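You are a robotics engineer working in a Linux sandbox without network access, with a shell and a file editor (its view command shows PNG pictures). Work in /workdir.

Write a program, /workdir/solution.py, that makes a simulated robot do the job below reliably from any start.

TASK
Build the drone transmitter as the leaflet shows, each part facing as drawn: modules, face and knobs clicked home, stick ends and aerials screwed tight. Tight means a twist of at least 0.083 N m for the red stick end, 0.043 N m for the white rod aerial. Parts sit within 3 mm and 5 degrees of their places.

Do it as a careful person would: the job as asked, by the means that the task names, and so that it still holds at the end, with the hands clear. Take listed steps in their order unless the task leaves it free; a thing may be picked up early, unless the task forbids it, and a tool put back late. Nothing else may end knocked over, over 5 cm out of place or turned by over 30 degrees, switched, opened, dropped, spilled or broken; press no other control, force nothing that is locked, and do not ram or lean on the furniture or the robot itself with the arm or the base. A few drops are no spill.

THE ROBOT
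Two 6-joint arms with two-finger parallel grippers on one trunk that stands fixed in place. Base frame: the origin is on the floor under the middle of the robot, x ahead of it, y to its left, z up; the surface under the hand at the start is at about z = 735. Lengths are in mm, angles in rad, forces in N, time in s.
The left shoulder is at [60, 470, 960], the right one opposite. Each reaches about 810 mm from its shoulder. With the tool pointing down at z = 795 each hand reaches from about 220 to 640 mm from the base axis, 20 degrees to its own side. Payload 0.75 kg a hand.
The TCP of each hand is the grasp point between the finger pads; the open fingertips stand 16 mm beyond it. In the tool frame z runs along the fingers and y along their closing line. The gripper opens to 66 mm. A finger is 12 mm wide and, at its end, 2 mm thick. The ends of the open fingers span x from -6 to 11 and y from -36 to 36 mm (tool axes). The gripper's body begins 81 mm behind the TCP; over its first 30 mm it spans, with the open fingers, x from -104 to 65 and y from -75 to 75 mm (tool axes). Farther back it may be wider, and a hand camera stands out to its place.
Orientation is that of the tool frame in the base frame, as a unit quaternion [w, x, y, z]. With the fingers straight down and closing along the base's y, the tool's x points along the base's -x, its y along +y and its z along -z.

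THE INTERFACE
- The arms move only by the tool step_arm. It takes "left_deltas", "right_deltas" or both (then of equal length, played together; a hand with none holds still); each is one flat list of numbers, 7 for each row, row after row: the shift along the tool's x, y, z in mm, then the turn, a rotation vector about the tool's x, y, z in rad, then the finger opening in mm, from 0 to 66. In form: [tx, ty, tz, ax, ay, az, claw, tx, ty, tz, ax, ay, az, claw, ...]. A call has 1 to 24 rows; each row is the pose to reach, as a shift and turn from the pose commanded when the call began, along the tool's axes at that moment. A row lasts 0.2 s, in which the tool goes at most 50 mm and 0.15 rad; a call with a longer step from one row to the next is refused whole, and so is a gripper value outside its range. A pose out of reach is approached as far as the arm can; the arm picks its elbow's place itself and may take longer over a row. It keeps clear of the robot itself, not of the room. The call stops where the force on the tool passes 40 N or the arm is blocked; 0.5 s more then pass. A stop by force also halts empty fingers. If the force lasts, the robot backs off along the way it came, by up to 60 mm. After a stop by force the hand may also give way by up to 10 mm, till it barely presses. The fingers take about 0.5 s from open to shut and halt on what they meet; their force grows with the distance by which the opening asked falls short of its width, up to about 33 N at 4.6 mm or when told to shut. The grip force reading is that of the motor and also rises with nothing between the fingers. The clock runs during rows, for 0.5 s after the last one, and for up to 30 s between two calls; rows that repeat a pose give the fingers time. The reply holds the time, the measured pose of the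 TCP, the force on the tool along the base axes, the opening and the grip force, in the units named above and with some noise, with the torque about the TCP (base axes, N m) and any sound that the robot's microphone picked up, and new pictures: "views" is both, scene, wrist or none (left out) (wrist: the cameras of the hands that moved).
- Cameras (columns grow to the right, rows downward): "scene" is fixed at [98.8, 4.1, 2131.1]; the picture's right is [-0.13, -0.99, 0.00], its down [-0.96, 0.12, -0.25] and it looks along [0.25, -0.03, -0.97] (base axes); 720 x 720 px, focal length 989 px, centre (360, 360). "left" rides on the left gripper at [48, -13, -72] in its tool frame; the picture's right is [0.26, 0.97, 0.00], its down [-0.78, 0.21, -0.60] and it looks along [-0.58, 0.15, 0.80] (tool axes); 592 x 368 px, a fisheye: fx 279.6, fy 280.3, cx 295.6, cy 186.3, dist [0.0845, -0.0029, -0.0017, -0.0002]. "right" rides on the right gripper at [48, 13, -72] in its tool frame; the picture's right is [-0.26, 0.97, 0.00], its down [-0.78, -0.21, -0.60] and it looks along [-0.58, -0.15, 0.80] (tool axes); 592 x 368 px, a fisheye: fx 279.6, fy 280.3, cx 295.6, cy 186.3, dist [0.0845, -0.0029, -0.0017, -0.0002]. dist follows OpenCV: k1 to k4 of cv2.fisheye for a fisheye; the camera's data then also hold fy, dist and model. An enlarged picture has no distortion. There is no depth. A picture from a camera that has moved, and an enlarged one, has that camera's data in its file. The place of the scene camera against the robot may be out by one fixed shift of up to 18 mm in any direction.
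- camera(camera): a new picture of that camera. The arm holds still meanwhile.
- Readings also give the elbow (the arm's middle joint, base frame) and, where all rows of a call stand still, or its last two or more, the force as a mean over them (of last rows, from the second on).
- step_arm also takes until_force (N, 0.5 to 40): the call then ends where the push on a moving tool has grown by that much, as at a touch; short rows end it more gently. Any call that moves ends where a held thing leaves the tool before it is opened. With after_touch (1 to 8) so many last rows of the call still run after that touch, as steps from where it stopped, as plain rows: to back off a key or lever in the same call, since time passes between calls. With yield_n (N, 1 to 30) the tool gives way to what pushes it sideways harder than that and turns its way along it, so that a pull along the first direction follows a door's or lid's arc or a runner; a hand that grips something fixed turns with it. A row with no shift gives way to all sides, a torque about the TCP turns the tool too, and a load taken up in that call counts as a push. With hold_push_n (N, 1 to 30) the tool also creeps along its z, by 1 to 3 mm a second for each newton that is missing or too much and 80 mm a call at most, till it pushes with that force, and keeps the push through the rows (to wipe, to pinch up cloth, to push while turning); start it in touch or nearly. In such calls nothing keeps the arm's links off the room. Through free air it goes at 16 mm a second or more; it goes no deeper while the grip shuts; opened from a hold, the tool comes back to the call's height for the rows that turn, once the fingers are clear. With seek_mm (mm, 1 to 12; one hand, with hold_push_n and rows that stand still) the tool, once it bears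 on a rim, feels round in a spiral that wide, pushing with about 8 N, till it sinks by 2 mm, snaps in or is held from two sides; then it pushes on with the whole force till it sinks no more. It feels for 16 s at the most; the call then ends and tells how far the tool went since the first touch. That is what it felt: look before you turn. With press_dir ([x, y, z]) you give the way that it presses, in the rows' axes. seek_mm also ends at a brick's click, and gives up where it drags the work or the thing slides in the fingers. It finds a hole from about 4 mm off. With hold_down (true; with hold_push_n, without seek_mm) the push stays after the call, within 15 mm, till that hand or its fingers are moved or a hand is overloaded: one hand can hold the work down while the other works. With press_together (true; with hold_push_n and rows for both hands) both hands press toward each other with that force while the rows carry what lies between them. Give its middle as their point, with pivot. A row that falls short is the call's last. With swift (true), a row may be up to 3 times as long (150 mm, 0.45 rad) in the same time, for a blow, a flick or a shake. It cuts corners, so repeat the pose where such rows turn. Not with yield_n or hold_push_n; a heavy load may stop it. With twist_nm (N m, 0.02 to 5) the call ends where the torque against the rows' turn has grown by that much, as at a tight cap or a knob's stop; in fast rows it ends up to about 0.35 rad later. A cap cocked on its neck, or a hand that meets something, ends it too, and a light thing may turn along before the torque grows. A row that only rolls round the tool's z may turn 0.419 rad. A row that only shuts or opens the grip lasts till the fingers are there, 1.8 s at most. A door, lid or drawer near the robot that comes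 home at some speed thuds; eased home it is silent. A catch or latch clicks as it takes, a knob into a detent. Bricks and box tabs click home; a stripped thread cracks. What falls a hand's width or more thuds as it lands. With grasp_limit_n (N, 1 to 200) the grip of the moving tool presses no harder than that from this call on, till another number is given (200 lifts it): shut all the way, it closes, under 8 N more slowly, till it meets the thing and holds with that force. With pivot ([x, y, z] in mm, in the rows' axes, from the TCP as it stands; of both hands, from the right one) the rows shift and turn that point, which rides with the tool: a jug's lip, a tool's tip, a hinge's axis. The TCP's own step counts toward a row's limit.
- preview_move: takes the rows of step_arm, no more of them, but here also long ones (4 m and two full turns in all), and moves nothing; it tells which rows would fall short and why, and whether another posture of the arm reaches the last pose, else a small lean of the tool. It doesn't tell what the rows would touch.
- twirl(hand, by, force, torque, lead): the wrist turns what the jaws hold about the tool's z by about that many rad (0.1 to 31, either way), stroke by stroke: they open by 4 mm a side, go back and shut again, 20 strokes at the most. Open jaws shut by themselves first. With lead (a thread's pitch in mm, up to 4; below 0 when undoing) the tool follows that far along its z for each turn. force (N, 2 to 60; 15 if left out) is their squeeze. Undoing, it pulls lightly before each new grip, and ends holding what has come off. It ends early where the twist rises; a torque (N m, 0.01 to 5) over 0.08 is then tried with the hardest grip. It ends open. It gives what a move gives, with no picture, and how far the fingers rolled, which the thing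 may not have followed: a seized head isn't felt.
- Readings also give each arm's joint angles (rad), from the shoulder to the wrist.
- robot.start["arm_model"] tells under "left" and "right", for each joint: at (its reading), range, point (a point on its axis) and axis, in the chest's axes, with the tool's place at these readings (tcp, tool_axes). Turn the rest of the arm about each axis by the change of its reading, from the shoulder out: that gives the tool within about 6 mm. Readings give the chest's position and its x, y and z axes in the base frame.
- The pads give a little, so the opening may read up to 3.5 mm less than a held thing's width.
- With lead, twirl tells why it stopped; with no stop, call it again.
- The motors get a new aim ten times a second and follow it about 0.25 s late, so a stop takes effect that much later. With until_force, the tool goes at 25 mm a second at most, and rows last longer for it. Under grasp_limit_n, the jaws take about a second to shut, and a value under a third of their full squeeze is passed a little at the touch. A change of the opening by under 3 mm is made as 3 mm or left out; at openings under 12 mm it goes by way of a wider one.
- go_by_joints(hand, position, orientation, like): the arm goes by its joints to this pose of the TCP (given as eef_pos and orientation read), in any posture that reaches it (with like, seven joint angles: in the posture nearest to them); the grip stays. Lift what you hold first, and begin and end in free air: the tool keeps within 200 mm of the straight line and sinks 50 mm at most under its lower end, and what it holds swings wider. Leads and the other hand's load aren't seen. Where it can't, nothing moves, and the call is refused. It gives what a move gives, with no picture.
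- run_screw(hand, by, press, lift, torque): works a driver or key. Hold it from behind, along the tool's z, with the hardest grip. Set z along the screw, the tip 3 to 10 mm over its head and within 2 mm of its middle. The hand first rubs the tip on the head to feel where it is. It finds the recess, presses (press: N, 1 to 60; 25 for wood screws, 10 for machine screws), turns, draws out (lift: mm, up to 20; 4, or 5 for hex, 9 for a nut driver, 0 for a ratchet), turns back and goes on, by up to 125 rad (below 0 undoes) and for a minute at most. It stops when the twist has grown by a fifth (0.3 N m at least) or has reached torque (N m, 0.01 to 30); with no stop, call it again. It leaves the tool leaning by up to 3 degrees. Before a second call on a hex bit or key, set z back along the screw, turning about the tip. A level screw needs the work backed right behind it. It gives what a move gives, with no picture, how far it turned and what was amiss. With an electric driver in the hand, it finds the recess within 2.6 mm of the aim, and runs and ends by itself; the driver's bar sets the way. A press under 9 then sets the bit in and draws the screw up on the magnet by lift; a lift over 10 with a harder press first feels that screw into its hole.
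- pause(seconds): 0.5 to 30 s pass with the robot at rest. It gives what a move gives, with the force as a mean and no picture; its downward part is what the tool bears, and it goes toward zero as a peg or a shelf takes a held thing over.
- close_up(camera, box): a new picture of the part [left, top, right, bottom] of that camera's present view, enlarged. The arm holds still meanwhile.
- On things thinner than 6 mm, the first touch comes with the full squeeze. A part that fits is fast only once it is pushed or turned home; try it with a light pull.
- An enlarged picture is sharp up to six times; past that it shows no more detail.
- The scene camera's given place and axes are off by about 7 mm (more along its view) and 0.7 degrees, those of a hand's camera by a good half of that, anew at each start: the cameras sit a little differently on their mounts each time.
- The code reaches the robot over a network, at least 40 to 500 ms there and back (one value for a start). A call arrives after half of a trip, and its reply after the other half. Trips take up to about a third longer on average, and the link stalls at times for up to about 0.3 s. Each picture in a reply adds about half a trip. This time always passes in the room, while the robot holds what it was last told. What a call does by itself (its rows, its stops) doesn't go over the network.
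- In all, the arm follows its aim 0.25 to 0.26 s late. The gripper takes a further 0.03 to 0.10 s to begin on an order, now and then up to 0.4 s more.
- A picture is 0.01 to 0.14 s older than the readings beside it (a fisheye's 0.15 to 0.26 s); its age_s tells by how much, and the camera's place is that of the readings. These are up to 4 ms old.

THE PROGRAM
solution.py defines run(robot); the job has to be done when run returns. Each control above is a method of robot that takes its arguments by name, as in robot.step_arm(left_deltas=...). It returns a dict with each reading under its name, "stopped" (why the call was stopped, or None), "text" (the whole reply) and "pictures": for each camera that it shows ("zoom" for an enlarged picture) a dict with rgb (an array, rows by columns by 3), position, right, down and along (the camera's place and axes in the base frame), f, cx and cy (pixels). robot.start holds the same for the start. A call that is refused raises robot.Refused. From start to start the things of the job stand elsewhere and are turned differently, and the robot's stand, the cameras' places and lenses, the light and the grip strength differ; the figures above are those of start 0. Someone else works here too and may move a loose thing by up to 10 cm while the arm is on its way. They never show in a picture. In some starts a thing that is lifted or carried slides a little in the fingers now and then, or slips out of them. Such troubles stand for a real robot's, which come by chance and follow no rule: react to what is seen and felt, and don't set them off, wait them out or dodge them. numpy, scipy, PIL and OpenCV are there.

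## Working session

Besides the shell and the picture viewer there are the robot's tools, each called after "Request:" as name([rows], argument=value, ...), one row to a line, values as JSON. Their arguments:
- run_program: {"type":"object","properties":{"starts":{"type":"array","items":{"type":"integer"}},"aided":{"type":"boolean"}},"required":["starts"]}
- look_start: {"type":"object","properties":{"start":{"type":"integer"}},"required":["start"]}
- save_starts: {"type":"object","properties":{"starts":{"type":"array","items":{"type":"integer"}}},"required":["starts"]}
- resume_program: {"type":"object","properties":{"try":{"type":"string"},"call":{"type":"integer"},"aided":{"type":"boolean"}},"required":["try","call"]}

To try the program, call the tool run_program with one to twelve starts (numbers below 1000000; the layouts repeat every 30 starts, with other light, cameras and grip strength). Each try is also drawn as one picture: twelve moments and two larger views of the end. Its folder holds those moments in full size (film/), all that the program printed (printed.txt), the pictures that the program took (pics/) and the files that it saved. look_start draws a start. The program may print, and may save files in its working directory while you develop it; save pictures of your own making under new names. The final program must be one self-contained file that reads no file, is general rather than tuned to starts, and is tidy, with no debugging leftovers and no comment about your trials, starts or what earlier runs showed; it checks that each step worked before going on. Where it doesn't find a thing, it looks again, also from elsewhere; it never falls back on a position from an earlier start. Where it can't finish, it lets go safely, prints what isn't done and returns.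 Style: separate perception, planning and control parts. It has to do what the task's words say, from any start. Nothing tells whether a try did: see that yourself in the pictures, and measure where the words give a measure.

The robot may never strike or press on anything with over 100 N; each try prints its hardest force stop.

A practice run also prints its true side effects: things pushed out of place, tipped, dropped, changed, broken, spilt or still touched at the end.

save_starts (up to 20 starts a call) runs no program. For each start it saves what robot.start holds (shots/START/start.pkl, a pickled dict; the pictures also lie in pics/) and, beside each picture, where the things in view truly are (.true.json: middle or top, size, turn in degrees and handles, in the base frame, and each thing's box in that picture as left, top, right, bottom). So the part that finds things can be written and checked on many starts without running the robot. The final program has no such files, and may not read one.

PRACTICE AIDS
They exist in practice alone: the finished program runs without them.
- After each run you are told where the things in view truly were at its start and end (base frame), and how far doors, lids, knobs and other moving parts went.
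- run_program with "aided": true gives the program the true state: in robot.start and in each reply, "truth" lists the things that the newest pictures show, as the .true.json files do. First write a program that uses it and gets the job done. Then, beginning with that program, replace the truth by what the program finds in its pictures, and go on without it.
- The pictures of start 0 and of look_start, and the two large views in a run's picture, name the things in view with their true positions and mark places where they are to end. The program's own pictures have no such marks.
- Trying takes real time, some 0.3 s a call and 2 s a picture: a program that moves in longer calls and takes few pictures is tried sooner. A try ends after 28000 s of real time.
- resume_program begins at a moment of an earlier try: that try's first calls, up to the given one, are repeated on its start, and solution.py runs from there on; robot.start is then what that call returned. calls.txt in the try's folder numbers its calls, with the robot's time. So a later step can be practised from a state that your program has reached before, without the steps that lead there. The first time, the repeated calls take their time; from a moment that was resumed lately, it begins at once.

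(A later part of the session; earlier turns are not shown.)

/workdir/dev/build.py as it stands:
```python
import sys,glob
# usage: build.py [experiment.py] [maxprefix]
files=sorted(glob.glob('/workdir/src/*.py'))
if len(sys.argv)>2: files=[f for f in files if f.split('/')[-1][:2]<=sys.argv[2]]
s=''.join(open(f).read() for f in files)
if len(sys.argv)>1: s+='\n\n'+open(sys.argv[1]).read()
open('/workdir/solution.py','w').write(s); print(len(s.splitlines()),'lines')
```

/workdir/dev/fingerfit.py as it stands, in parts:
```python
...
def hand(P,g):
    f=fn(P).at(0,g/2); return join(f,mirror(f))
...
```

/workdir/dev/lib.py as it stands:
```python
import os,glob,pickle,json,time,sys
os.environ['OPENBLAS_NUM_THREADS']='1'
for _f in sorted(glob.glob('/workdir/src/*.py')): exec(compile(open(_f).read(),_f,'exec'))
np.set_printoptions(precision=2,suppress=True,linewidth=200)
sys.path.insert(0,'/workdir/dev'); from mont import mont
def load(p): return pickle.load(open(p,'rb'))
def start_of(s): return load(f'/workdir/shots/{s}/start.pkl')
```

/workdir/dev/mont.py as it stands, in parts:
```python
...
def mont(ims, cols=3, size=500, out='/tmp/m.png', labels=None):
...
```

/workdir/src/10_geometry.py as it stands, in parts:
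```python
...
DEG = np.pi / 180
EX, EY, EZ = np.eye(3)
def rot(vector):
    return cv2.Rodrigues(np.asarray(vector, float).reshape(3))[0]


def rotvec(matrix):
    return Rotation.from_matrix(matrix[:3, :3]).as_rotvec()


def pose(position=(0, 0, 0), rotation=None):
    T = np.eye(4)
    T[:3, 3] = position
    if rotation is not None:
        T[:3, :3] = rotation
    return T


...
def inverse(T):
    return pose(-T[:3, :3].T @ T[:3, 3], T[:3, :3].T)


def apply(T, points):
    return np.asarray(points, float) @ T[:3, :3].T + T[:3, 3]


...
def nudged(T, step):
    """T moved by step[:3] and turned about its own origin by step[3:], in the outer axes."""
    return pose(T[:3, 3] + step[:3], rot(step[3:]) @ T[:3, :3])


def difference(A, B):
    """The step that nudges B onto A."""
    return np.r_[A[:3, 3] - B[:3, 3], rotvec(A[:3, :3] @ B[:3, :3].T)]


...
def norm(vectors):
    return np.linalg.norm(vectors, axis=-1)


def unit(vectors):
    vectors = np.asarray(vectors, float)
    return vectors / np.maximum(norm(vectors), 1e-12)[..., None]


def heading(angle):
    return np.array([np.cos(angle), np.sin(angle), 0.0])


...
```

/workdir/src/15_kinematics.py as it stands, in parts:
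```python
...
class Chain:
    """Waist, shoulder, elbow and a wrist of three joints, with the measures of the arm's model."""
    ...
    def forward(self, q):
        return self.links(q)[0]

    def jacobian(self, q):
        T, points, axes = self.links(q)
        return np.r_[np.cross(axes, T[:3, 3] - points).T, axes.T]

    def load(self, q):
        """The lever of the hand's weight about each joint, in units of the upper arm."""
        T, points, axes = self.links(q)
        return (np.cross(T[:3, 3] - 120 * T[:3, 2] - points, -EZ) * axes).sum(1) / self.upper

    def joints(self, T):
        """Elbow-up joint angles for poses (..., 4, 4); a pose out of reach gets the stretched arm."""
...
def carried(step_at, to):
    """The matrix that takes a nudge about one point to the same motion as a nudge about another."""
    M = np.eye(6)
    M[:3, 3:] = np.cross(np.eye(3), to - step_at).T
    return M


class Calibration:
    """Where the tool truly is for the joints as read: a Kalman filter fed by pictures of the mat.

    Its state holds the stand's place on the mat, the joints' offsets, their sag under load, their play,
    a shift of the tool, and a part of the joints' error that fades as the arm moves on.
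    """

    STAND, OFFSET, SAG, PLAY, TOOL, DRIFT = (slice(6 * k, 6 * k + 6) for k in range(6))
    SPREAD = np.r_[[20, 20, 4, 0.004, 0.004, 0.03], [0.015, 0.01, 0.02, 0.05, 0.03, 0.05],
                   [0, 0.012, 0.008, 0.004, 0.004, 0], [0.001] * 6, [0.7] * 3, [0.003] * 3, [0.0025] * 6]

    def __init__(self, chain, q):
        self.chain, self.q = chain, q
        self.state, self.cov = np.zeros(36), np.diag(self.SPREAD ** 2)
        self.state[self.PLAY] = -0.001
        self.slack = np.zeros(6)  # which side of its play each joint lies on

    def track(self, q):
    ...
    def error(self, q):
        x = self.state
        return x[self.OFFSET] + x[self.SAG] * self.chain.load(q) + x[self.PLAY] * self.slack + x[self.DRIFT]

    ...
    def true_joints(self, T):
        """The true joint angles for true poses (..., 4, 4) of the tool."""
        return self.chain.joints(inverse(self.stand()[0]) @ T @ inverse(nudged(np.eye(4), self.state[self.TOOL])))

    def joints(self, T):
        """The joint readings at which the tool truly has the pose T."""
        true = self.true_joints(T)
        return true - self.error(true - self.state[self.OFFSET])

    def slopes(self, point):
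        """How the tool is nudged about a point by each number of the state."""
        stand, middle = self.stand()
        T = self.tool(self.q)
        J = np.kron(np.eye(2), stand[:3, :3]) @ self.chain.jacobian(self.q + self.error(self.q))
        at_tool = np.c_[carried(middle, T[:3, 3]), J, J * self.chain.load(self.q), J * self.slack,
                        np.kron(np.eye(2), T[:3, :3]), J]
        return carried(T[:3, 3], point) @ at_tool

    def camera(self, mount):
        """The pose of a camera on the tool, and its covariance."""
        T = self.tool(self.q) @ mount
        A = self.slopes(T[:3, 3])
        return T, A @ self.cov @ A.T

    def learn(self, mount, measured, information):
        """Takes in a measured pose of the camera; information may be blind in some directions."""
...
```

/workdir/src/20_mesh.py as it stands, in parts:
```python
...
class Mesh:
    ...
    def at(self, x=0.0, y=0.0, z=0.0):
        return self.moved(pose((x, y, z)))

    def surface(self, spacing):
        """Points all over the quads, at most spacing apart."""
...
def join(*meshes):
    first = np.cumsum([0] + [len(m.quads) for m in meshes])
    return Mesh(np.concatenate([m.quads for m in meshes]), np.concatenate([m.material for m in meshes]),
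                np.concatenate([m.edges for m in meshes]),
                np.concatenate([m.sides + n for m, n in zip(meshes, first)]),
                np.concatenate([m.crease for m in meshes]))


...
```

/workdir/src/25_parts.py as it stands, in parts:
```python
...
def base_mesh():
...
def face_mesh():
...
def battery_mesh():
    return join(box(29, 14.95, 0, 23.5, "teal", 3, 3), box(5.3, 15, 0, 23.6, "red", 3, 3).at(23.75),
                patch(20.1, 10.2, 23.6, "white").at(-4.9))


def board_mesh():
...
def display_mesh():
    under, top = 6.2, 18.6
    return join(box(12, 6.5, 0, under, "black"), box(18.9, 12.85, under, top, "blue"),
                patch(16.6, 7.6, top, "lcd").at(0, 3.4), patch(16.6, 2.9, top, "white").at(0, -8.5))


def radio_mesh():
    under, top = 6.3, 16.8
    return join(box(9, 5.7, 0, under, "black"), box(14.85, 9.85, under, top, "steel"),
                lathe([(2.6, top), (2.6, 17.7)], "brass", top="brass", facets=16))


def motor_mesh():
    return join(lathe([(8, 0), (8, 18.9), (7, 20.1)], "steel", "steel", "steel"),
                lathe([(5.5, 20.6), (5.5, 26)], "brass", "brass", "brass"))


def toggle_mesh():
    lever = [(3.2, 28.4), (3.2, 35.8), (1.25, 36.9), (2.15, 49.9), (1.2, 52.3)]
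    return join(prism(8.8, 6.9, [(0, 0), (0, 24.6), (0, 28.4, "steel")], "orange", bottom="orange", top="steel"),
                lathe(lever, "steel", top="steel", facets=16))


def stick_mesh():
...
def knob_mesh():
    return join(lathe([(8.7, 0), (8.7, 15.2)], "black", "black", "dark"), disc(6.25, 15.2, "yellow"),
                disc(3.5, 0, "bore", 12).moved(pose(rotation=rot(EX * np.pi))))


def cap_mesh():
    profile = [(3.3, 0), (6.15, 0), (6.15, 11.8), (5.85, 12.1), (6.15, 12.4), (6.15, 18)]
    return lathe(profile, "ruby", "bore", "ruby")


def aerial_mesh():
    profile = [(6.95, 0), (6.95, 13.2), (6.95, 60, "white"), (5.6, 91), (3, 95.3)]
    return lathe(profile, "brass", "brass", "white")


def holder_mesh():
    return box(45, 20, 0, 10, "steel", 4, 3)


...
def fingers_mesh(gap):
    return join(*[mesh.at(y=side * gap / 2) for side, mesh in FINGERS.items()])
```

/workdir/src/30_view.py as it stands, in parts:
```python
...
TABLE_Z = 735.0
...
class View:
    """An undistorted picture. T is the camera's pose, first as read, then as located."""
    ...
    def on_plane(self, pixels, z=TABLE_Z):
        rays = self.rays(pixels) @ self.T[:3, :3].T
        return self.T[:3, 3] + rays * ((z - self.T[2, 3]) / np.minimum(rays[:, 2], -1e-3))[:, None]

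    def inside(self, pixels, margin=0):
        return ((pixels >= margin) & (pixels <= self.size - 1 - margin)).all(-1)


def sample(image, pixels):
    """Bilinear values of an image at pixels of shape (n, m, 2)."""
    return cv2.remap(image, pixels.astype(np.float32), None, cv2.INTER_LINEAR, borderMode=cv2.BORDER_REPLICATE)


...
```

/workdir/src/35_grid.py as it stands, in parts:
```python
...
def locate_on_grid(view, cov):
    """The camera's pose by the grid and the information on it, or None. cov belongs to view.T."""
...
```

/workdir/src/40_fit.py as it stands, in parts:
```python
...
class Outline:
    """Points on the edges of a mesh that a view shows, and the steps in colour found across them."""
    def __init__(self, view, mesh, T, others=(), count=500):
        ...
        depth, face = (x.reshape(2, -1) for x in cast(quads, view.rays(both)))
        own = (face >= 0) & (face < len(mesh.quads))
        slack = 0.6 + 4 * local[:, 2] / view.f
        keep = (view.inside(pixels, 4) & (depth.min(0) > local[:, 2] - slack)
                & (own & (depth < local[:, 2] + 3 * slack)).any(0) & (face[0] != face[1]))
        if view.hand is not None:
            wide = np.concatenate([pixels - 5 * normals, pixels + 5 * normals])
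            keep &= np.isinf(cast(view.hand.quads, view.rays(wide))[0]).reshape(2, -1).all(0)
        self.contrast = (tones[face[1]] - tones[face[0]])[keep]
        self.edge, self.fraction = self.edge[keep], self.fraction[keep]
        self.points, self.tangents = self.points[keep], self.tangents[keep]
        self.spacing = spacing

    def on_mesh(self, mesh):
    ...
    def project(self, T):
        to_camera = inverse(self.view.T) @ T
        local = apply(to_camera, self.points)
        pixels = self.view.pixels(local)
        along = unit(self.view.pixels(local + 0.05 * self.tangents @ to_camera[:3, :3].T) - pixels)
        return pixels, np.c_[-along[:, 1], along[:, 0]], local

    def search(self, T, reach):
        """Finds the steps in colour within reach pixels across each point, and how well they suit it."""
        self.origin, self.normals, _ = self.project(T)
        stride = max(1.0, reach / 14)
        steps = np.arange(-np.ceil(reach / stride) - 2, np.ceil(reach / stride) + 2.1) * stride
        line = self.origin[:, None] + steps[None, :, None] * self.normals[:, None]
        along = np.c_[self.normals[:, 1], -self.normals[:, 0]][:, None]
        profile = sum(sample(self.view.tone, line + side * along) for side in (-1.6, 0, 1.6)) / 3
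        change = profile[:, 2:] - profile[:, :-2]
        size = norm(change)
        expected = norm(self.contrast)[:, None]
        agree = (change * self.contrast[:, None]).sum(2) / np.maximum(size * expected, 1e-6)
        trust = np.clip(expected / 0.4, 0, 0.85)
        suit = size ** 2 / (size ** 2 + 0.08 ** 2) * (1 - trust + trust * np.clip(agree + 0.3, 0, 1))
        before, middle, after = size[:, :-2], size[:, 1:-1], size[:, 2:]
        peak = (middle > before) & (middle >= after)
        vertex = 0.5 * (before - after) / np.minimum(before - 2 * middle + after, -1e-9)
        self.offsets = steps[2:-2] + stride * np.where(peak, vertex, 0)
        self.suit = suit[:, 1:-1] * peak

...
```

```bash
cd /workdir; python3 - <<'E'
p='src/15_kinematics.py'; s=open(p).read()
s=s.replace("[0.0025] * 6]","[0.003] * 6]")
open(p,'w').write(s)
p='src/40_fit.py'; s=open(p).read()
i=s.index("    def search(self, T, reach):")
s=s[:i]+'''    def only(self, keep):
        self.contrast, self.edge, self.fraction = self.contrast[keep], self.edge[keep], self.fraction[keep]
        self.points, self.tangents = self.points[keep], self.tangents[keep]

    def slopes(self, T):
        """How many pixels each point moves across its edge by a nudge of T."""
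        _, normals, local = self.project(T)
        pull = np.c_[normals, -(normals * local[:, :2]).sum(1) / local[:, 2]] * (self.view.f / local[:, 2:])
        pull = pull @ self.view.T[:3, :3].T
        return np.c_[pull, np.cross(self.points @ T[:3, :3].T, pull)]

    def search(self, T, reach):
        """Finds the steps in colour within reach pixels across each point, and how well they suit it."""
        self.origin, self.normals, _ = self.project(T)
        self.stride = max(1.0, reach / 40)
        steps = np.arange(-np.ceil(reach / self.stride) - 2, np.ceil(reach / self.stride) + 2.1) * self.stride
        line = self.origin[:, None] + steps[None, :, None] * self.normals[:, None]
        along = np.c_[self.normals[:, 1], -self.normals[:, 0]][:, None]
        profile = sum(sample(self.view.tone, line + side * along) for side in (-2, 0, 2)) / 3
        change = profile[:, 2:] - profile[:, :-2]
        size = norm(change)
        expected = norm(self.contrast)[:, None]
        agree = (change * self.contrast[:, None]).sum(2) / np.maximum(size * expected, 1e-6)
        trust = np.clip(expected / 0.4, 0, 0.85)
        faint = np.maximum(0.08, 0.12 * expected)
        suit = size ** 2 / (size ** 2 + faint ** 2) * (1 - trust + trust * np.clip(agree + 0.3, 0, 1))
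        before, middle, after = size[:, :-2], size[:, 1:-1], size[:, 2:]
        peak = (middle > before) & (middle >= after)
        vertex = 0.5 * (before - after) / np.minimum(before - 2 * middle + after, -1e-9)
        self.offsets = steps[2:-2] + self.stride * np.where(peak, vertex, 0)
        self.suit = suit[:, 1:-1] * peak

    def scores(self, moves, spread):
        """How well the edges suit after each of many moves (pixels across, one row for each)."""
        width = self.suit.shape[1]
        table = np.zeros_like(self.suit)
        padded = np.pad(self.suit, ((0, 0), (width, width)))
        span = min(int(2.5 * spread / self.stride) + 1, width)
        for k in range(-span, span + 1):
            table = np.maximum(table, padded[:, width + k:2 * width + k] * np.exp(-0.5 * (k * self.stride / spread) ** 2))
        index = np.clip(moves / self.stride + width / 2, 0, width - 1).astype(np.intp)
        return table.ravel()[index + width * np.arange(len(table))].mean(1)

    def match(self, T, spread):
        """Each point's distance to the steps near it (pixels), its weight, and the best step's merit."""
        moved = ((self.view.project(apply(T, self.points)) - self.origin) * self.normals).sum(1)
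        gap = self.offsets - moved[:, None]
        weights = self.suit * np.exp(-0.5 * (gap / spread) ** 2)
        total, best = weights.sum(1), weights.max(1)
        return (weights * gap).sum(1) / np.maximum(total, 1e-9), best * total / (total + 0.05), best


@dataclass
class Estimate:
    """A pose, the covariance of a nudge of it, and the share of its edges that a picture bore out."""
    T: np.ndarray
    cov: np.ndarray
    support: float = 0.0


def within(T, shift, turn, axes=None):
    """An estimate with these standard deviations along and about the given axes."""
    frame = np.kron(np.eye(2), np.eye(3) if axes is None else axes[:3, :3])
    spread = np.r_[np.broadcast_to(shift, 3), np.broadcast_to(turn, 3)]
    return Estimate(T, frame @ np.diag(spread ** 2 + 1e-10) @ frame.T)


TRIALS = np.r_[np.zeros((1, 6)), np.random.default_rng(1).normal(size=(1199, 6))]


def fit(view, mesh, prior, others=(), least_contrast=0.0):
    """The pose of a mesh that suits both the prior estimate and the edges in a view."""
    def edges(T, count):
        found = Outline(view, mesh, T, others, count)
        found.only(norm(found.contrast) >= least_contrast)
        return found

    T, root, stiffness = prior.T, np.linalg.cholesky(prior.cov), np.linalg.inv(prior.cov)
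    per_mm = view.f / norm(view.local(apply(T, (mesh.low + mesh.high) / 2)))
    sharp = max(1.0, 0.2 * per_mm)
    spread = np.inf
    for scale in 0.4 ** np.arange(4):
        outline = edges(T, 160)
        if len(outline.points) < 12:
            return Estimate(prior.T, prior.cov)
        steps = scale * TRIALS @ root.T
        moves = steps @ outline.slopes(T).T
        spread = max(0.22 * np.sqrt((moves ** 2).mean()), sharp)
        outline.search(T, 13 * spread)
        away = steps + difference(T, prior.T)
        T = nudged(T, steps[np.argmax(outline.scores(moves, spread) - 0.004 * (away @ stiffness * away).sum(1))])
        if spread <= 1.5 * sharp:
            break
    outline = edges(T, 500)
    if len(outline.points) < 12:
        return Estimate(prior.T, prior.cov)
    outline.search(T, 4 * spread + 3)
    trust = min(1.0, 60 / len(outline.points)) / (0.7 * sharp) ** 2
    for spread in np.r_[np.geomspace(1.3 * spread, sharp, 5), sharp]:
        miss, weights, merit = outline.match(T, spread)
        J = outline.slopes(T)
        weighted = J.T * weights * trust
        cov = np.linalg.inv(weighted @ J + stiffness)
        T = nudged(T, cov @ (1.2 * weighted @ miss + stiffness @ difference(prior.T, T)))
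    return Estimate(T, (cov + cov.T) / 2, merit.mean())
'''
s=s.replace('''        self.contrast = (tones[face[1]] - tones[face[0]])[keep]
        self.edge, self.fraction = self.edge[keep], self.fraction[keep]
        self.points, self.tangents = self.points[keep], self.tangents[keep]
        self.spacing = spacing
''','''        self.contrast = tones[face[1]] - tones[face[0]]
        self.only(keep)
''')
open(p,'w').write(s)
E
cat > src/70_arm.py <<'E'


# =============================================================================
# Control: one arm with its gripper and camera
# =============================================================================

ROW_SHIFT, ROW_TURN, MOST_ROWS = 45.0, 0.135, 24
FRICTION = np.array([0.003, 0.017, 0.008, 0.005, 0.005, 0.005])  # how far a joint's aim leads it when it slides
WIDE_BOX = [86, 0, 506, 368]


def pose_read(reply, side):
    w, x, y, z = reply[side + "_orientation"]
    return pose(reply[side + "_eef_pos"], Rotation.from_quat([x, y, z, w]).as_matrix())


class Arm:
    """Moves the tool to true poses in spite of soft joints that stick."""

    def __init__(self, robot, side):
        start = robot.start
        self.robot, self.side = robot, side
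        self.chain = Chain(start["arm_model"][side], np.array(start["chest position"]))
        self.lens = start["pictures"][side]
        self.stated_mount = inverse(pose_read(start, side)) @ View(self.lens).read
        self.mount = self.stated_mount
        self.calibration = Calibration(self.chain, self.chain.joints(pose_read(start, side)))
        self.take(start)
        self.aim = self.q.copy()  # the joints as commanded
        self.bias = np.zeros(6)  # aim less reading, with the friction at rest in its middle
        self.friction = FRICTION.copy()
        self.opening = FULL_GAP

    @property
    def q(self):
        return self.calibration.q

    @property
    def tool(self):
        return self.calibration.tool(self.q)

    def take(self, reply):
        self.reply = reply
        self.gap = reply[self.side + "_finger_gap"]
        self.force = np.array(reply[self.side + "_contact_force"])
        self.calibration.track(self.chain.joints(pose_read(reply, self.side)))
        return reply

    def send(self, poses, **options):
        """One call with rows through these poses, which are given as the readings give them."""
        back = inverse(self.chain.forward(self.aim))
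        rows = [[*(back @ T)[:3, 3], *rotvec(back @ T), self.opening] for T in poses]
        reply = self.take(self.robot.step_arm(**{self.side + "_deltas": np.ravel(rows).tolist()}, **options))
        self.aim = self.chain.joints(poses[-1])
        return reply

    def follow(self, aims, pace=1.0):
        """Runs through joint aims in rows short enough, and learns each joint's friction from the end."""
        poses, last = [], self.aim
        for aim in aims:
            step = difference(self.chain.forward(aim), self.chain.forward(last))
            turn = max(norm(step[3:]), np.abs(aim - last).max())
            count = int(1.1 * max(norm(step[:3]) / ROW_SHIFT, turn / ROW_TURN) / pace) + 1
            poses += [self.chain.forward(last + (aim - last) * k / count) for k in range(1, count + 1)]
            last = aim
        for first in range(0, len(poses), MOST_ROWS):
            if self.send(poses[first:first + MOST_ROWS])["stopped"]:
                self.aim = self.q + self.bias
                return False
        return True

    def step_joints(self, step):
        """Moves the joints by a small step; those with none are left in the middle of their friction."""
        before, way = self.q, np.sign(step)
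        self.follow([before + step + self.bias + way * self.friction])
        moved = self.q - before
        slid = (way != 0) & (way * moved > np.minimum(0.0015, 0.5 * np.abs(step)))
        self.bias = np.where(slid, self.aim - self.q - way * self.friction, self.bias + 0.3 * way * self.friction)

    def glide(self, poses, pace=1.0):
        """Moves through true poses of the tool; each joint's aim leads it by its friction."""
        goals = np.array([self.q] + [self.calibration.joints(T) for T in poses])
        steps = np.diff(goals, axis=0)
        ways = np.where(np.abs(steps) > 0.002, np.sign(steps), 0)
        done = self.follow(goals[1:] + self.bias + ways * self.friction, pace)
        if done:
            sure = np.abs(steps[-1]) > 2 * self.friction
            self.bias = np.where(sure, self.aim - self.q - ways[-1] * self.friction, self.bias)
        return done

    def miss(self, T, point):
        """The nudge that a point of the tool lacks to its place under the pose T."""
        return difference(T @ pose(point), self.tool @ pose(point))

    def settle(self, T, point=(0, 0, FINGERTIP), across=0.5, upright=1.5, turn=0.9 * DEG, tries=14):
        """Small steps until a point of the tool is in place; the light wrist takes the last of them."""
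        weights = np.array([1, 1, 0.3, 45, 45, 45])
        for _ in range(tries):
            miss = self.miss(T, point)
            if norm(miss[:2]) < across and abs(miss[2]) < upright and np.abs(miss[3:]).max() < turn:
                return True
            J = carried(self.tool[:3, 3], apply(self.tool, point)) @ self.calibration.jacobian()
            step = np.linalg.solve(J.T * weights ** 2 @ J + np.diag([1e3] * 3 + [1] * 3), J.T * weights ** 2 @ miss)
            heavy = J[:, :3] * step[:3]
            sideways = np.abs(step[0]) * norm(J[:2, 0]) > 0.5 * turn * self.chain.hand
            in_plane = abs(miss[2]) > 0.8 * upright or abs(step[1:3].sum() + step[4]) + abs(
                norm(heavy[:2, 1:].sum(1)) / self.chain.hand) > 0.7 * turn
            step[:3] *= np.array([sideways, in_plane, in_plane]) & (np.abs(step[:3]) > 0.0012)
            light = J[:, 3:] * weights[:, None]
            step[3:] = np.linalg.solve(light.T @ light + np.eye(3), light.T @ (weights * (miss - J[:, :3] @ step[:3])))
            step[3:] *= np.abs(step[3:]) > np.array([0.55 * across / self.chain.hand] * 2 + [0.5 * turn])
            self.step_joints(step)
        return False

    def grip(self, opening, **options):
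        self.opening = float(np.clip(opening, 0, FULL_GAP))
        return self.send([self.chain.forward(self.aim)], **options)

    def box_around(self, points, margin):
        """The box in the camera's own wide-angle picture that holds these points."""
        local = apply(inverse(self.tool @ self.mount), points)
        angle = np.arctan2(norm(local[:, :2]), local[:, 2])
        radius = angle * np.polyval([*self.lens["dist"][::-1], 1], angle ** 2) * self.lens["f"]
        pixels = unit(local[:, :2]) * radius[:, None] + (self.lens["cx"], self.lens["cy"])
        size = np.array(self.lens["rgb"].shape[1::-1])
        low, high = np.clip(pixels.min(0) - margin, 0, size), np.clip(pixels.max(0) + margin, 0, size)
        middle, half = np.clip((low + high) / 2, 30, size - 30), max((high - low).max() / 2, 32)
        return np.r_[np.maximum(middle - half, 0), np.minimum(middle + half, size)].astype(int).tolist()

    def look(self, points=None, margin=12):
        """A wide view, which also improves the calibration, or an enlarged one of some points."""
        box = WIDE_BOX if points is None else self.box_around(points, margin)
        view = View(self.robot.close_up(camera=self.side, box=box)["pictures"]["zoom"])
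        self.calibration.track(self.chain.joints(view.read @ inverse(self.stated_mount)))
        view.hand = fingers_mesh(self.gap).moved(inverse(self.mount))
        view.T, cov = self.calibration.camera(self.mount)
        view.located = False
        if points is None:
            found = locate_on_grid(view, cov)
            if found:
                self.calibration.learn(self.mount, *found)
                view.T, view.located = self.tool @ self.mount, True
        return view

    def find_mount(self):
        """Sets the camera's true place on the gripper by the outline of the fingers."""
        estimate = within(np.eye(4), 3.5, 0.005)
        for opening in (FULL_GAP, 24, FULL_GAP):
            self.grip(opening)
            view = View(self.robot.close_up(camera=self.side, box=WIDE_BOX)["pictures"]["zoom"])
            view.T = self.stated_mount
            found = fit(view, fingers_mesh(self.gap), estimate, least_contrast=0.6)
            estimate = Estimate(found.T, 4 * found.cov, found.support)
        self.mount = inverse(estimate.T) @ self.stated_mount
        return estimate.support
E
python3 - <<'E'
p='/workdir/src/15_kinematics.py'; s=open(p).read()
s=s.replace('''    def slopes(self, point):
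        """How the tool is nudged about a point by each number of the state."""
        stand, middle = self.stand()
        T = self.tool(self.q)
        J = np.kron(np.eye(2), stand[:3, :3]) @ self.chain.jacobian(self.q + self.error(self.q))
''','''    def jacobian(self):
        return np.kron(np.eye(2), self.stand()[0][:3, :3]) @ self.chain.jacobian(self.q + self.error(self.q))

    def slopes(self, point):
        """How the tool is nudged about a point by each number of the state."""
        middle, T, J = self.stand()[1], self.tool(self.q), self.jacobian()
''')
open(p,'w').write(s)
E
cat > /tmp/t.py <<'E'
exec(open('/workdir/dev/lib.py').read())
np.set_printoptions(precision=2,suppress=True,linewidth=200)
for s in (0,5,9):
  st=start_of(s); L=[e for e in load(f'runs/005_start{s}/log.pkl') if e['kind']=='pic' and e['tag']=='finger']
  for h in ('right','left'):
    M=inverse(pose_read(st,h))@View(st['pictures'][h]).read
    E=[e for e in L if e['cam']==h]; gaps=np.array([e['state'][h+'_finger_gap'] for e in E])
    est=within(np.eye(4),3.5,0.005); t=time.time()
    for g in (66,24,66):
        e=E[np.abs(gaps-g).argmin()]; v=View(e['pic']); v.T=M
        f=fit(v,fingers_mesh(e['state'][h+'_finger_gap']),est,least_contrast=0.6); est=Estimate(f.T,4*f.cov,f.support)
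        print(s,h,g,difference(f.T,np.eye(4))/[1,1,1,DEG,DEG,DEG],'%.2f'%f.support,np.sqrt(np.diag(f.cov))/[1,1,1,DEG,DEG,DEG],'%.2f'%(time.time()-t))
E
python3 /tmp/t.py
```

```text
0 right 66 [ 1.15  0.4  -7.27 -0.21  0.28 -0.12] 0.89 [0.06 0.06 0.15 0.09 0.11 0.09] 0.02
0 right 24 [ 1.08  0.42 -7.35 -0.17  0.2  -0.1 ] 0.83 [0.08 0.07 0.18 0.1  0.09 0.13] 0.03
0 right 66 [ 1.15  0.4  -7.32 -0.23  0.31 -0.14] 0.90 [0.06 0.05 0.12 0.08 0.1  0.08] 0.03
0 left 66 [ 1.06  5.66  0.4  -0.19  0.49 -0.53] 0.83 [0.07 0.06 0.16 0.08 0.12 0.08] 0.01
0 left 24 [ 1.02  5.7   0.39 -0.17  0.5  -0.49] 0.71 [0.09 0.07 0.2  0.11 0.1  0.12] 0.02
0 left 66 [ 1.08  5.66  0.39 -0.23  0.58 -0.56] 0.83 [0.07 0.06 0.14 0.08 0.1  0.08] 0.03
5 right 66 [ 2.72  2.38 -2.51 -0.01 -0.18 -0.34] 0.89 [0.06 0.06 0.14 0.09 0.11 0.08] 0.01
5 right 24 [ 2.57  2.33 -2.43  0.05 -0.4  -0.38] 0.76 [0.08 0.07 0.18 0.09 0.1  0.11] 0.02
5 right 66 [ 2.68  2.37 -2.51 -0.   -0.25 -0.36] 0.89 [0.06 0.05 0.12 0.08 0.1  0.07] 0.03
5 left 66 [ 1.57 -2.46 -1.02  0.04  0.09 -0.07] 0.91 [0.06 0.06 0.14 0.08 0.11 0.08] 0.01
5 left 24 [ 1.49 -2.45 -0.98  0.02  0.01 -0.06] 0.74 [0.08 0.07 0.18 0.09 0.1  0.11] 0.02
5 left 66 [ 1.56 -2.46 -1.01  0.02  0.07 -0.08] 0.91 [0.06 0.05 0.12 0.07 0.1  0.08] 0.03
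9 right 66 [-0.69 -1.01 -3.52  0.05 -0.27  0.22] 0.60 [0.2  0.12 0.49 0.12 0.15 0.11] 0.01
9 right 24 [ 0.51 -1.75 -6.84  0.21 -0.2  -0.17] 0.77 [0.1  0.07 0.24 0.12 0.1  0.15] 0.02
9 right 66 [ 0.58 -1.72 -6.81  0.15 -0.04 -0.19] 0.87 [0.06 0.05 0.13 0.09 0.1  0.09] 0.03
9 left 66 [-2.99  0.48  4.55 -0.18  0.13 -0.06] 0.82 [0.08 0.07 0.16 0.08 0.12 0.09] 0.01
9 left 24 [-3.06  0.55  4.62 -0.19  0.06  0.01] 0.64 [0.1  0.08 0.22 0.11 0.11 0.14] 0.02
9 left 66 [-2.99  0.5   4.58 -0.19  0.15 -0.05] 0.82 [0.07 0.06 0.15 0.08 0.11 0.09] 0.03
```

```bash
cd /workdir; python3 - <<'E'
p='src/70_arm.py'; s=open(p).read()
i=s.index("    def find_mount(self):")
s=s[:i]+'''    def find_mount(self):
        """Sets the camera's true place on the gripper by the outline of the fingers; True if it is sure."""
        view = View(self.robot.close_up(camera=self.side, box=WIDE_BOX)["pictures"]["zoom"])
        view.T = self.stated_mount
        fingers, best = fingers_mesh(self.gap), Estimate(np.eye(4), None)
        for shift in (0, -5, 5, 0):
            start = pose(best.T[:3, 3] + EZ * shift)
            found = fit(view, fingers, within(start, 3.5, 0.005), least_contrast=0.6)
            best = max(best, found, key=lambda estimate: estimate.support)
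        self.mount = inverse(best.T) @ self.stated_mount
        return best.support > 0.7
'''
open(p,'w').write(s)
E
cat > src/27_kinds.py <<'E'


@dataclass(eq=False)
class Kind:
    """A kind of part: its shape, the ways to hold it, and its places in the base's frame."""
    name: str
    mesh: Mesh
    period: float  # the turn about z after which it looks the same; 0 if it is round
    grips: list  # (spot between the fingertips, closing direction or None for any level one, width, cost)
    seats: list = field(default_factory=list)
    count: int = 1

    @cached_property
    def middle(self):
        return (self.mesh.low + self.mesh.high) / 2

    @cached_property
    def radius(self):
        return norm(self.mesh.quads.reshape(-1, 3)[:, :2]).max()

    @cached_property
    def hull(self):
        corners = self.mesh.quads.reshape(-1, 3)
        return corners[ConvexHull(corners).vertices]

    @cached_property
    def skin(self):
        return self.mesh.surface(max(6.0, self.radius / 8))

    def turns(self, step=15 * DEG):
        """The turns about z that leave it looking the same."""
        return np.arange(0, 2 * np.pi - 1e-6, self.period or step)


def box_grips(z, size_x, size_y):
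    return [((0, 0, z), EY, size_y, 0.0), ((0, 0, z), EX, size_x, 0.3 if size_x < 50 else 1.5)]


def both_sides(x, y, z):
    return [pose((-x, y, z)), pose((x, y, z))]


BASE = Kind("base", base_mesh(), 2 * np.pi, [
    ((0, 8, 8.5), EX, 59.3, 0.0), ((0, 68.5, 10), EY, 3, 2.0), ((0, -68.5, 15), EY, 3, 3.0),
    ((83.5, -43, 10), EX, 3, 3.0), ((-83.5, -43, 10), EX, 3, 3.0)])
BATTERY = Kind("battery", battery_mesh(), 2 * np.pi, box_grips(15, 58, 30), [pose((0, -47, 6))])
BOARD = Kind("board", board_mesh(), 2 * np.pi, [
    ((0, 0, 5), EX, 45.7, 0.0), ((0, 26, 5), EX, 45.7, 0.3),
    ((0, -18, 11.5), EY, 20, 1.5), ((0, 19, 11.5), EY, 18, 1.5)], [pose((0, 14, 6))])
RADIO = Kind("radio", radio_mesh(), np.pi, box_grips(8, 29.7, 19.7), [pose((0, 33, 15.9))])
DISPLAY = Kind("display", display_mesh(), 2 * np.pi, box_grips(9, 37.8, 25.7), [pose((0, -4, 15.9))])
MOTOR = Kind("motor", motor_mesh(), 0, [((0, 0, 12), None, 16, 0.0)], both_sides(56, -43, 6), 2)
TOGGLE = Kind("toggle switch", toggle_mesh(), np.pi, box_grips(17, 17.6, 13.8), both_sides(56, 51, 6), 2)
STICK = Kind("stick unit", stick_mesh(), 2 * np.pi, box_grips(18, 43.5, 39.5), both_sides(52, 8, 6), 2)
FACE = Kind("face", face_mesh(), 2 * np.pi, [((0, 25, 22.5), EY, 23.6, 0.0), ((0, 25, 22.5), EX, 15.6, 1.0)],
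            [pose((0, 0, 20))])
KNOB = Kind("knob", knob_mesh(), 0, [((0, 0, 5), None, 17.4, 0.0)], both_sides(27, 52, 39), 2)
CAP = Kind("stick end", cap_mesh(), 0, [((0, 0, 7), None, 12.3, 0.0)], both_sides(52, 8, 50), 2)
AERIAL = Kind("aerial", aerial_mesh(), 0, [((0, 0, 38), None, 13.9, 0.0)], both_sides(40, 81, 19), 2)
HOLDER = Kind("aerial holder", holder_mesh(), np.pi, [])
LEAFLET_ORDER = [BATTERY, BOARD, RADIO, DISPLAY, MOTOR, TOGGLE, STICK, FACE, KNOB, CAP, AERIAL]
KINDS = [BASE, HOLDER] + LEAFLET_ORDER


@dataclass(eq=False)
class Thing:
    kind: Kind
    T: np.ndarray
    seat: np.ndarray = None  # its pose in the base's frame, once it is fitted

    @property
    def mesh(self):
        return self.kind.mesh.moved(self.T)

    @property
    def middle(self):
        return apply(self.T, self.kind.middle)
E
cat > src/45_scene.py <<'E'


# =============================================================================
# Perception: what lies where on the table
# =============================================================================

MAP_LOW, MAP_SIZE, MAT_CELL = np.array([100.0, -800.0]), np.array([900, 1600]), 5
WORK_LOW, WORK_HIGH = np.array([190.0, -640.0]), np.array([800.0, 640.0])


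def silhouette(view, quads, grow=0):
    """The pixels that quads, given in the camera's frame, cover."""
    mask = np.zeros(view.size[::-1], np.uint8)
    ahead = quads[quads[..., 2].max(1) > 5]
    for corners in np.clip(view.pixels(ahead) * 4, -1e5, 1e5).astype(np.int32):
        cv2.fillConvexPoly(mask, corners, 1, shift=2)
    return cv2.dilate(mask, np.ones((2 * grow + 1,) * 2, np.uint8)) > 0


@dataclass
class Blob:
    middle: np.ndarray  # where its middle lies if that is just above the table
    corners: np.ndarray
    area: float
    whole: bool  # clear of the fingers and of the picture's border


def find_blobs(view, known):
    """Patches that are neither mat, nor fingers, nor one of the known things."""
    hidden = silhouette(view, view.hand.quads, 6)
    hidden[:2] = hidden[-2:] = hidden[:, :2] = hidden[:, -2:] = True
    rest = ~view.mat & ~hidden
    for thing in known:
        local = view.local(apply(thing.T, thing.kind.hull))
        if local[:, 2].min() > 10:
            cover = np.zeros(rest.shape, np.uint8)
            outer = cv2.convexHull(view.pixels(local).astype(np.int32))
            cv2.fillConvexPoly(cover, outer, 1)
            cv2.polylines(cover, [outer], True, 1, int(2 + 8 * view.f / local[:, 2].mean()))
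            rest &= cover == 0
    rest = cv2.morphologyEx(rest.astype(np.uint8), cv2.MORPH_OPEN, np.ones((3, 3), np.uint8))
    rest = cv2.morphologyEx(rest, cv2.MORPH_CLOSE, np.ones((5, 5), np.uint8))
    count, labels, stats, middles = cv2.connectedComponentsWithStats(rest)
    cut = set(labels[cv2.dilate(hidden.astype(np.uint8), np.ones((5, 5), np.uint8)) > 0].tolist())
    blobs = []
    for label, middle in enumerate(view.on_plane(middles[1:], TABLE_Z + 10), 1):
        left, top, width, height, pixels = stats[label]
        local = view.local(middle)
        area = pixels * local[2] ** 3 / norm(local) / view.f ** 2
        if 60 < area < 36000 and (middle[:2] > WORK_LOW).all() and (middle[:2] < WORK_HIGH).all():
            corners = np.array([(0, 0), (0, 1), (1, 0), (1, 1)]) * (width, height) + (left, top)
            blobs.append(Blob(middle, view.on_plane(corners, TABLE_Z + 10), area, label not in cut))
    return blobs


class Scene:
    """The things found so far, and where bare mat has been seen."""

    def __init__(self):
        self.things = []
        self.cells = MAP_LOW + (np.indices(MAP_SIZE // MAT_CELL).transpose(1, 2, 0) + 0.5) * MAT_CELL
        self.bare = np.zeros(self.cells.shape[:2], bool)
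        self.looked = np.zeros_like(self.bare)

    def of_kind(self, kind):
        return [thing for thing in self.things if thing.kind is kind]

    def note_mat(self, view):
        local = view.local(np.dstack([self.cells, np.full(self.bare.shape, TABLE_Z)]))
        pixels = view.pixels(local)
        seen = view.inside(pixels, 2) & (norm(local) < 2 * (view.T[2, 3] - TABLE_Z)) & (local[..., 2] > 0)
        mat = cv2.erode(view.mat.astype(np.uint8), np.ones((3, 3), np.uint8))
        seen &= sample(silhouette(view, view.hand.quads, 6).astype(np.uint8), pixels) == 0
        self.bare |= seen & (sample(mat, pixels) > 0)
        self.looked |= seen
E
cat > src/60_plan.py <<'E'


# =============================================================================
# Planning
# =============================================================================

TOOL_DOWN = np.diag([-1.0, 1.0, -1.0])
HAND_BODY = join(box(30, 75, -111, -81, "finger"), box(14, 25, -111, -62, "finger").at(52),
                 box(61, 30, -145, -88, "finger").at(-61), box(40, 45, -230, -111, "finger")).surface(12)
LONGEST_SPAN = 599.0


def strain(arm, tools):
    """How awkward the arm's posture is at true poses (..., 4, 4) of its tool; inf out of reach."""
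    q = arm.calibration.true_joints(tools)
    chain = arm.chain
    span = np.sqrt(chain.upper ** 2 + chain.fore ** 2 + 2 * chain.upper * chain.fore * np.cos(q[..., 2] - chain.crook))
    allowed = ((q > chain.low + 0.1) & (q < chain.high - 0.1)).all(-1) & (span < LONGEST_SPAN) & (span > 200)
    allowed &= (np.abs(q[..., 3]) < 1.5) & (q[..., 4] > 0.3)
    cost = (np.maximum(span - 540, 0) / 35) ** 2 + (np.maximum(280 - span, 0) / 60) ** 2
    return np.where(allowed, cost + 0.3 * q[..., 3] ** 2 + (q[..., 5] / 2.8) ** 4, np.inf)


def viewpoint(arm, target, distance, facing=None):
    """A pose of the tool from which its camera sees a point from above, clear of the fingers.

    facing is the level direction from the camera's side of the hand to the fingers, if it matters.
    """
    outward = np.arctan2(*(target - arm.chain.shoulder)[1::-1])
    yaws = outward + np.arange(-150, 151, 30) * DEG if facing is None else facing + np.arange(-20, 21, 20) * DEG
    sight = unit([-0.16, -0.2 * np.sign(arm.mount[1, 3]) * 0.2, 1.0])
    tools, costs = [], []
    for yaw, lean in itertools.product(yaws, np.arange(-10, 51, 5) * DEG):
        R = rot(heading(outward - np.pi / 2) * lean) @ rot(EZ * yaw) @ TOOL_DOWN
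        tools.append(pose(target - R @ (distance * sight + arm.mount[:3, 3]), R))
        costs.append((np.arccos(-(R @ sight)[2]) / (25 * DEG)) ** 2 + 0.3 * norm(rotvec(R @ arm.tool[:3, :3].T)))
    costs = costs + strain(arm, np.array(tools))
    return tools[np.argmin(costs)] if np.isfinite(costs.min()) else None
E
cat > dev/exp_survey.py <<'E'
import pickle
def run(robot):
    arms={s:Arm(robot,s) for s in ('right','left')}; log=[]; out=open('log.txt','w')
    def keep(v,**kw): log.append(dict(rgb=v.rgb,f=v.f,c=v.centre,T=v.T,gap=a.gap,mount=a.mount,side=a.side,**kw))
    def go(a,T):
        q=a.calibration.joints(T); a.follow([q+a.bias])
    for s,a in arms.items():
        go(a,pose(a.chain.shoulder+(300,0,60),TOOL_DOWN))
    for s,a in arms.items():
        sg=-1 if s=='right' else 1; first=True
        for x,y in ((410,110),(290,110),(290,370),(410,370),(530,370),(650,370),(650,110),(530,110)):
            T=viewpoint(a,np.array([x,sg*y,TABLE_Z]),350,0.)
            go(a,T)
            if first: print(s,'mount',a.find_mount(),difference(a.mount,a.stated_mount).round(3),file=out); first=False
            v=a.look(); B=find_blobs(v,[]); keep(v,kind='wide',located=v.located,blobs=[vars(b) for b in B])
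            print(s,x,y,v.located,a.tool[:3,3].round(),len(B),a.reply['time_s'],file=out,flush=True)
            for b in B:
                if b.whole:
                    z=a.look(b.corners,8); keep(z,kind='zoom',blob=vars(b))
        go(a,pose(a.chain.shoulder+(300,0,60),TOOL_DOWN))
        log.append(dict(kind='cal',side=s,stand=a.calibration.stand()[0],state=a.calibration.state))
    pickle.dump(log,open('log.pkl','wb'))
E
python3 dev/build.py dev/exp_survey.py; df -h /workdir | tail -1
```

```text
1218 lines
/dev/vda        252G  3.9G   78G   5% /
```

Request:
run_program(starts=[1])

```text
start 1: the program ran to its end; ended at 72 s after 97 calls; force stops 0; side effects: none; picture: runs/009_start1/film.png
truly, at the start (base frame, mm): grey transmitter base middle [513.0, -116.0, 749.0], turned 38.0 degrees; green transmitter board middle [543.0, 370.0, 743.0], turned -74.0 degrees; teal transmitter battery middle [365.0, 193.0, 747.0], turned -105.0 degrees; control stick unit middle [510.0, 98.0, 762.0], turned -161.0 degrees; orange toggle switch unit middle [323.0, 54.0, 761.0], turned -162.0 degrees; silver vibration motor middle [423.0, 354.0, 748.0], turned -155.0 degrees; control stick unit middle [614.0, 57.0, 762.0], turned -167.0 degrees; orange toggle switch unit middle [328.0, -86.0, 761.0], turned 97.0 degrees; silver vibration motor middle [450.0, 46.0, 748.0], turned 32.0 degrees; blue display module middle [642.0, 240.0, 744.0], turned 129.0 degrees; silver radio module middle [345.0, 4.0, 744.0], turned -174.0 degrees; cream transmitter face middle [532.0, -380.0, 751.0], turned 103.0 degrees; red stick end middle [371.0, 40.0, 741.0], turned -25.0 degrees; yellow-topped knob middle [394.0, -301.0, 742.0], turned -176.0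 degrees; white rod aerial middle [379.0, -373.0, 793.0], turned -121.0 degrees; red stick end middle [304.0, -171.0, 741.0], turned 172.0 degrees
truly, at the end (base frame, mm): grey transmitter base middle [513.0, -116.0, 749.0], turned 38.0 degrees; green transmitter board middle [543.0, 370.0, 743.0], turned -74.0 degrees; teal transmitter battery middle [365.0, 193.0, 747.0], turned -105.0 degrees; control stick unit middle [510.0, 98.0, 762.0], turned -161.0 degrees; orange toggle switch unit middle [323.0, 54.0, 761.0], turned -162.0 degrees; silver vibration motor middle [423.0, 354.0, 748.0], turned -155.0 degrees; control stick unit middle [614.0, 57.0, 762.0], turned -167.0 degrees; orange toggle switch unit middle [328.0, -86.0, 761.0], turned 97.0 degrees; silver vibration motor middle [450.0, 46.0, 748.0], turned 32.0 degrees; blue display module middle [642.0, 240.0, 744.0], turned 129.0 degrees; silver radio module middle [345.0, 4.0, 744.0], turned -174.0 degrees; cream transmitter face middle [532.0, -380.0, 751.0], turned 103.0 degrees; red stick end middle [371.0, 40.0, 741.0], turned -25.0 degrees; yellow-topped knob middle [394.0, -301.0, 742.0], turned -176.0 degrees; white rod aerial middle [379.0, -373.0, 793.0], turned -121.0 degrees; red stick end middle [304.0, -171.0, 741.0], turned 172.0 degrees
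```

```bash
cd /workdir; cat runs/009_start1/log.txt; cat > /tmp/t.py <<'E'
exec(open('/workdir/dev/lib.py').read())
L=load(sys.argv[1]+'/log.pkl'); ims=[]
def V(e):
    v=View(dict(rgb=e['rgb'],f=e['f'],cx=e['c'][0]+.5,cy=e['c'][1]+.5,position=e['T'][:3,3],right=e['T'][:3,0],down=e['T'][:3,1],along=e['T'][:3,2])); v.hand=fingers_mesh(e['gap']).moved(inverse(e['mount'])); return v
for e in L:
    if e['kind']=='wide':
        v=V(e); im=e['rgb'].copy()
        for b in e['blobs']:
            p=v.project(b['corners']).astype(int); cv2.rectangle(im,tuple(p[0]-3),tuple(p[3]+3),(0,255,0) if b['whole'] else (255,0,0),2)
        ims.append(im)
mont(ims,4,400)
E
python3 /tmp/t.py runs/009_start1
```

```text
right mount True [-8.130e-01  4.301e+00 -4.452e+00 -3.000e-03  0.000e+00  3.000e-03]
right 410 110 True [ 394. -130. 1007.] 14 7.8
right 290 110 True [ 285. -113.  993.] 10 13.0
right 290 370 True [ 306. -360. 1003.] 6 18.1
right 410 370 True [ 421. -367. 1005.] 6 21.8
right 530 370 True [ 521. -372. 1006.] 2 24.7
right 650 370 True [ 595. -380.  994.] 3 26.7
right 650 110 True [ 562. -160.  984.] 3 29.3
right 530 110 True [ 486. -138.  984.] 8 31.1
left mount True [ 5.197e+00 -2.950e-01  4.550e-01  0.000e+00 -2.000e-03 -3.000e-03]
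left 410 110 True [ 389.  123. 1012.] 15 38.0
left 290 110 True [ 290.  104. 1003.] 13 44.5
left 290 370 True [ 310.  355. 1008.] 4 51.4
left 410 370 True [ 428.  364. 1010.] 5 55.1
left 530 370 True [ 525.  369. 1009.] 5 58.0
left 650 370 True [579. 378. 999.] 2 60.9
left 650 110 True [549. 172. 983.] 4 63.8
left 530 110 True [476. 153. 989.] 10 66.5
```

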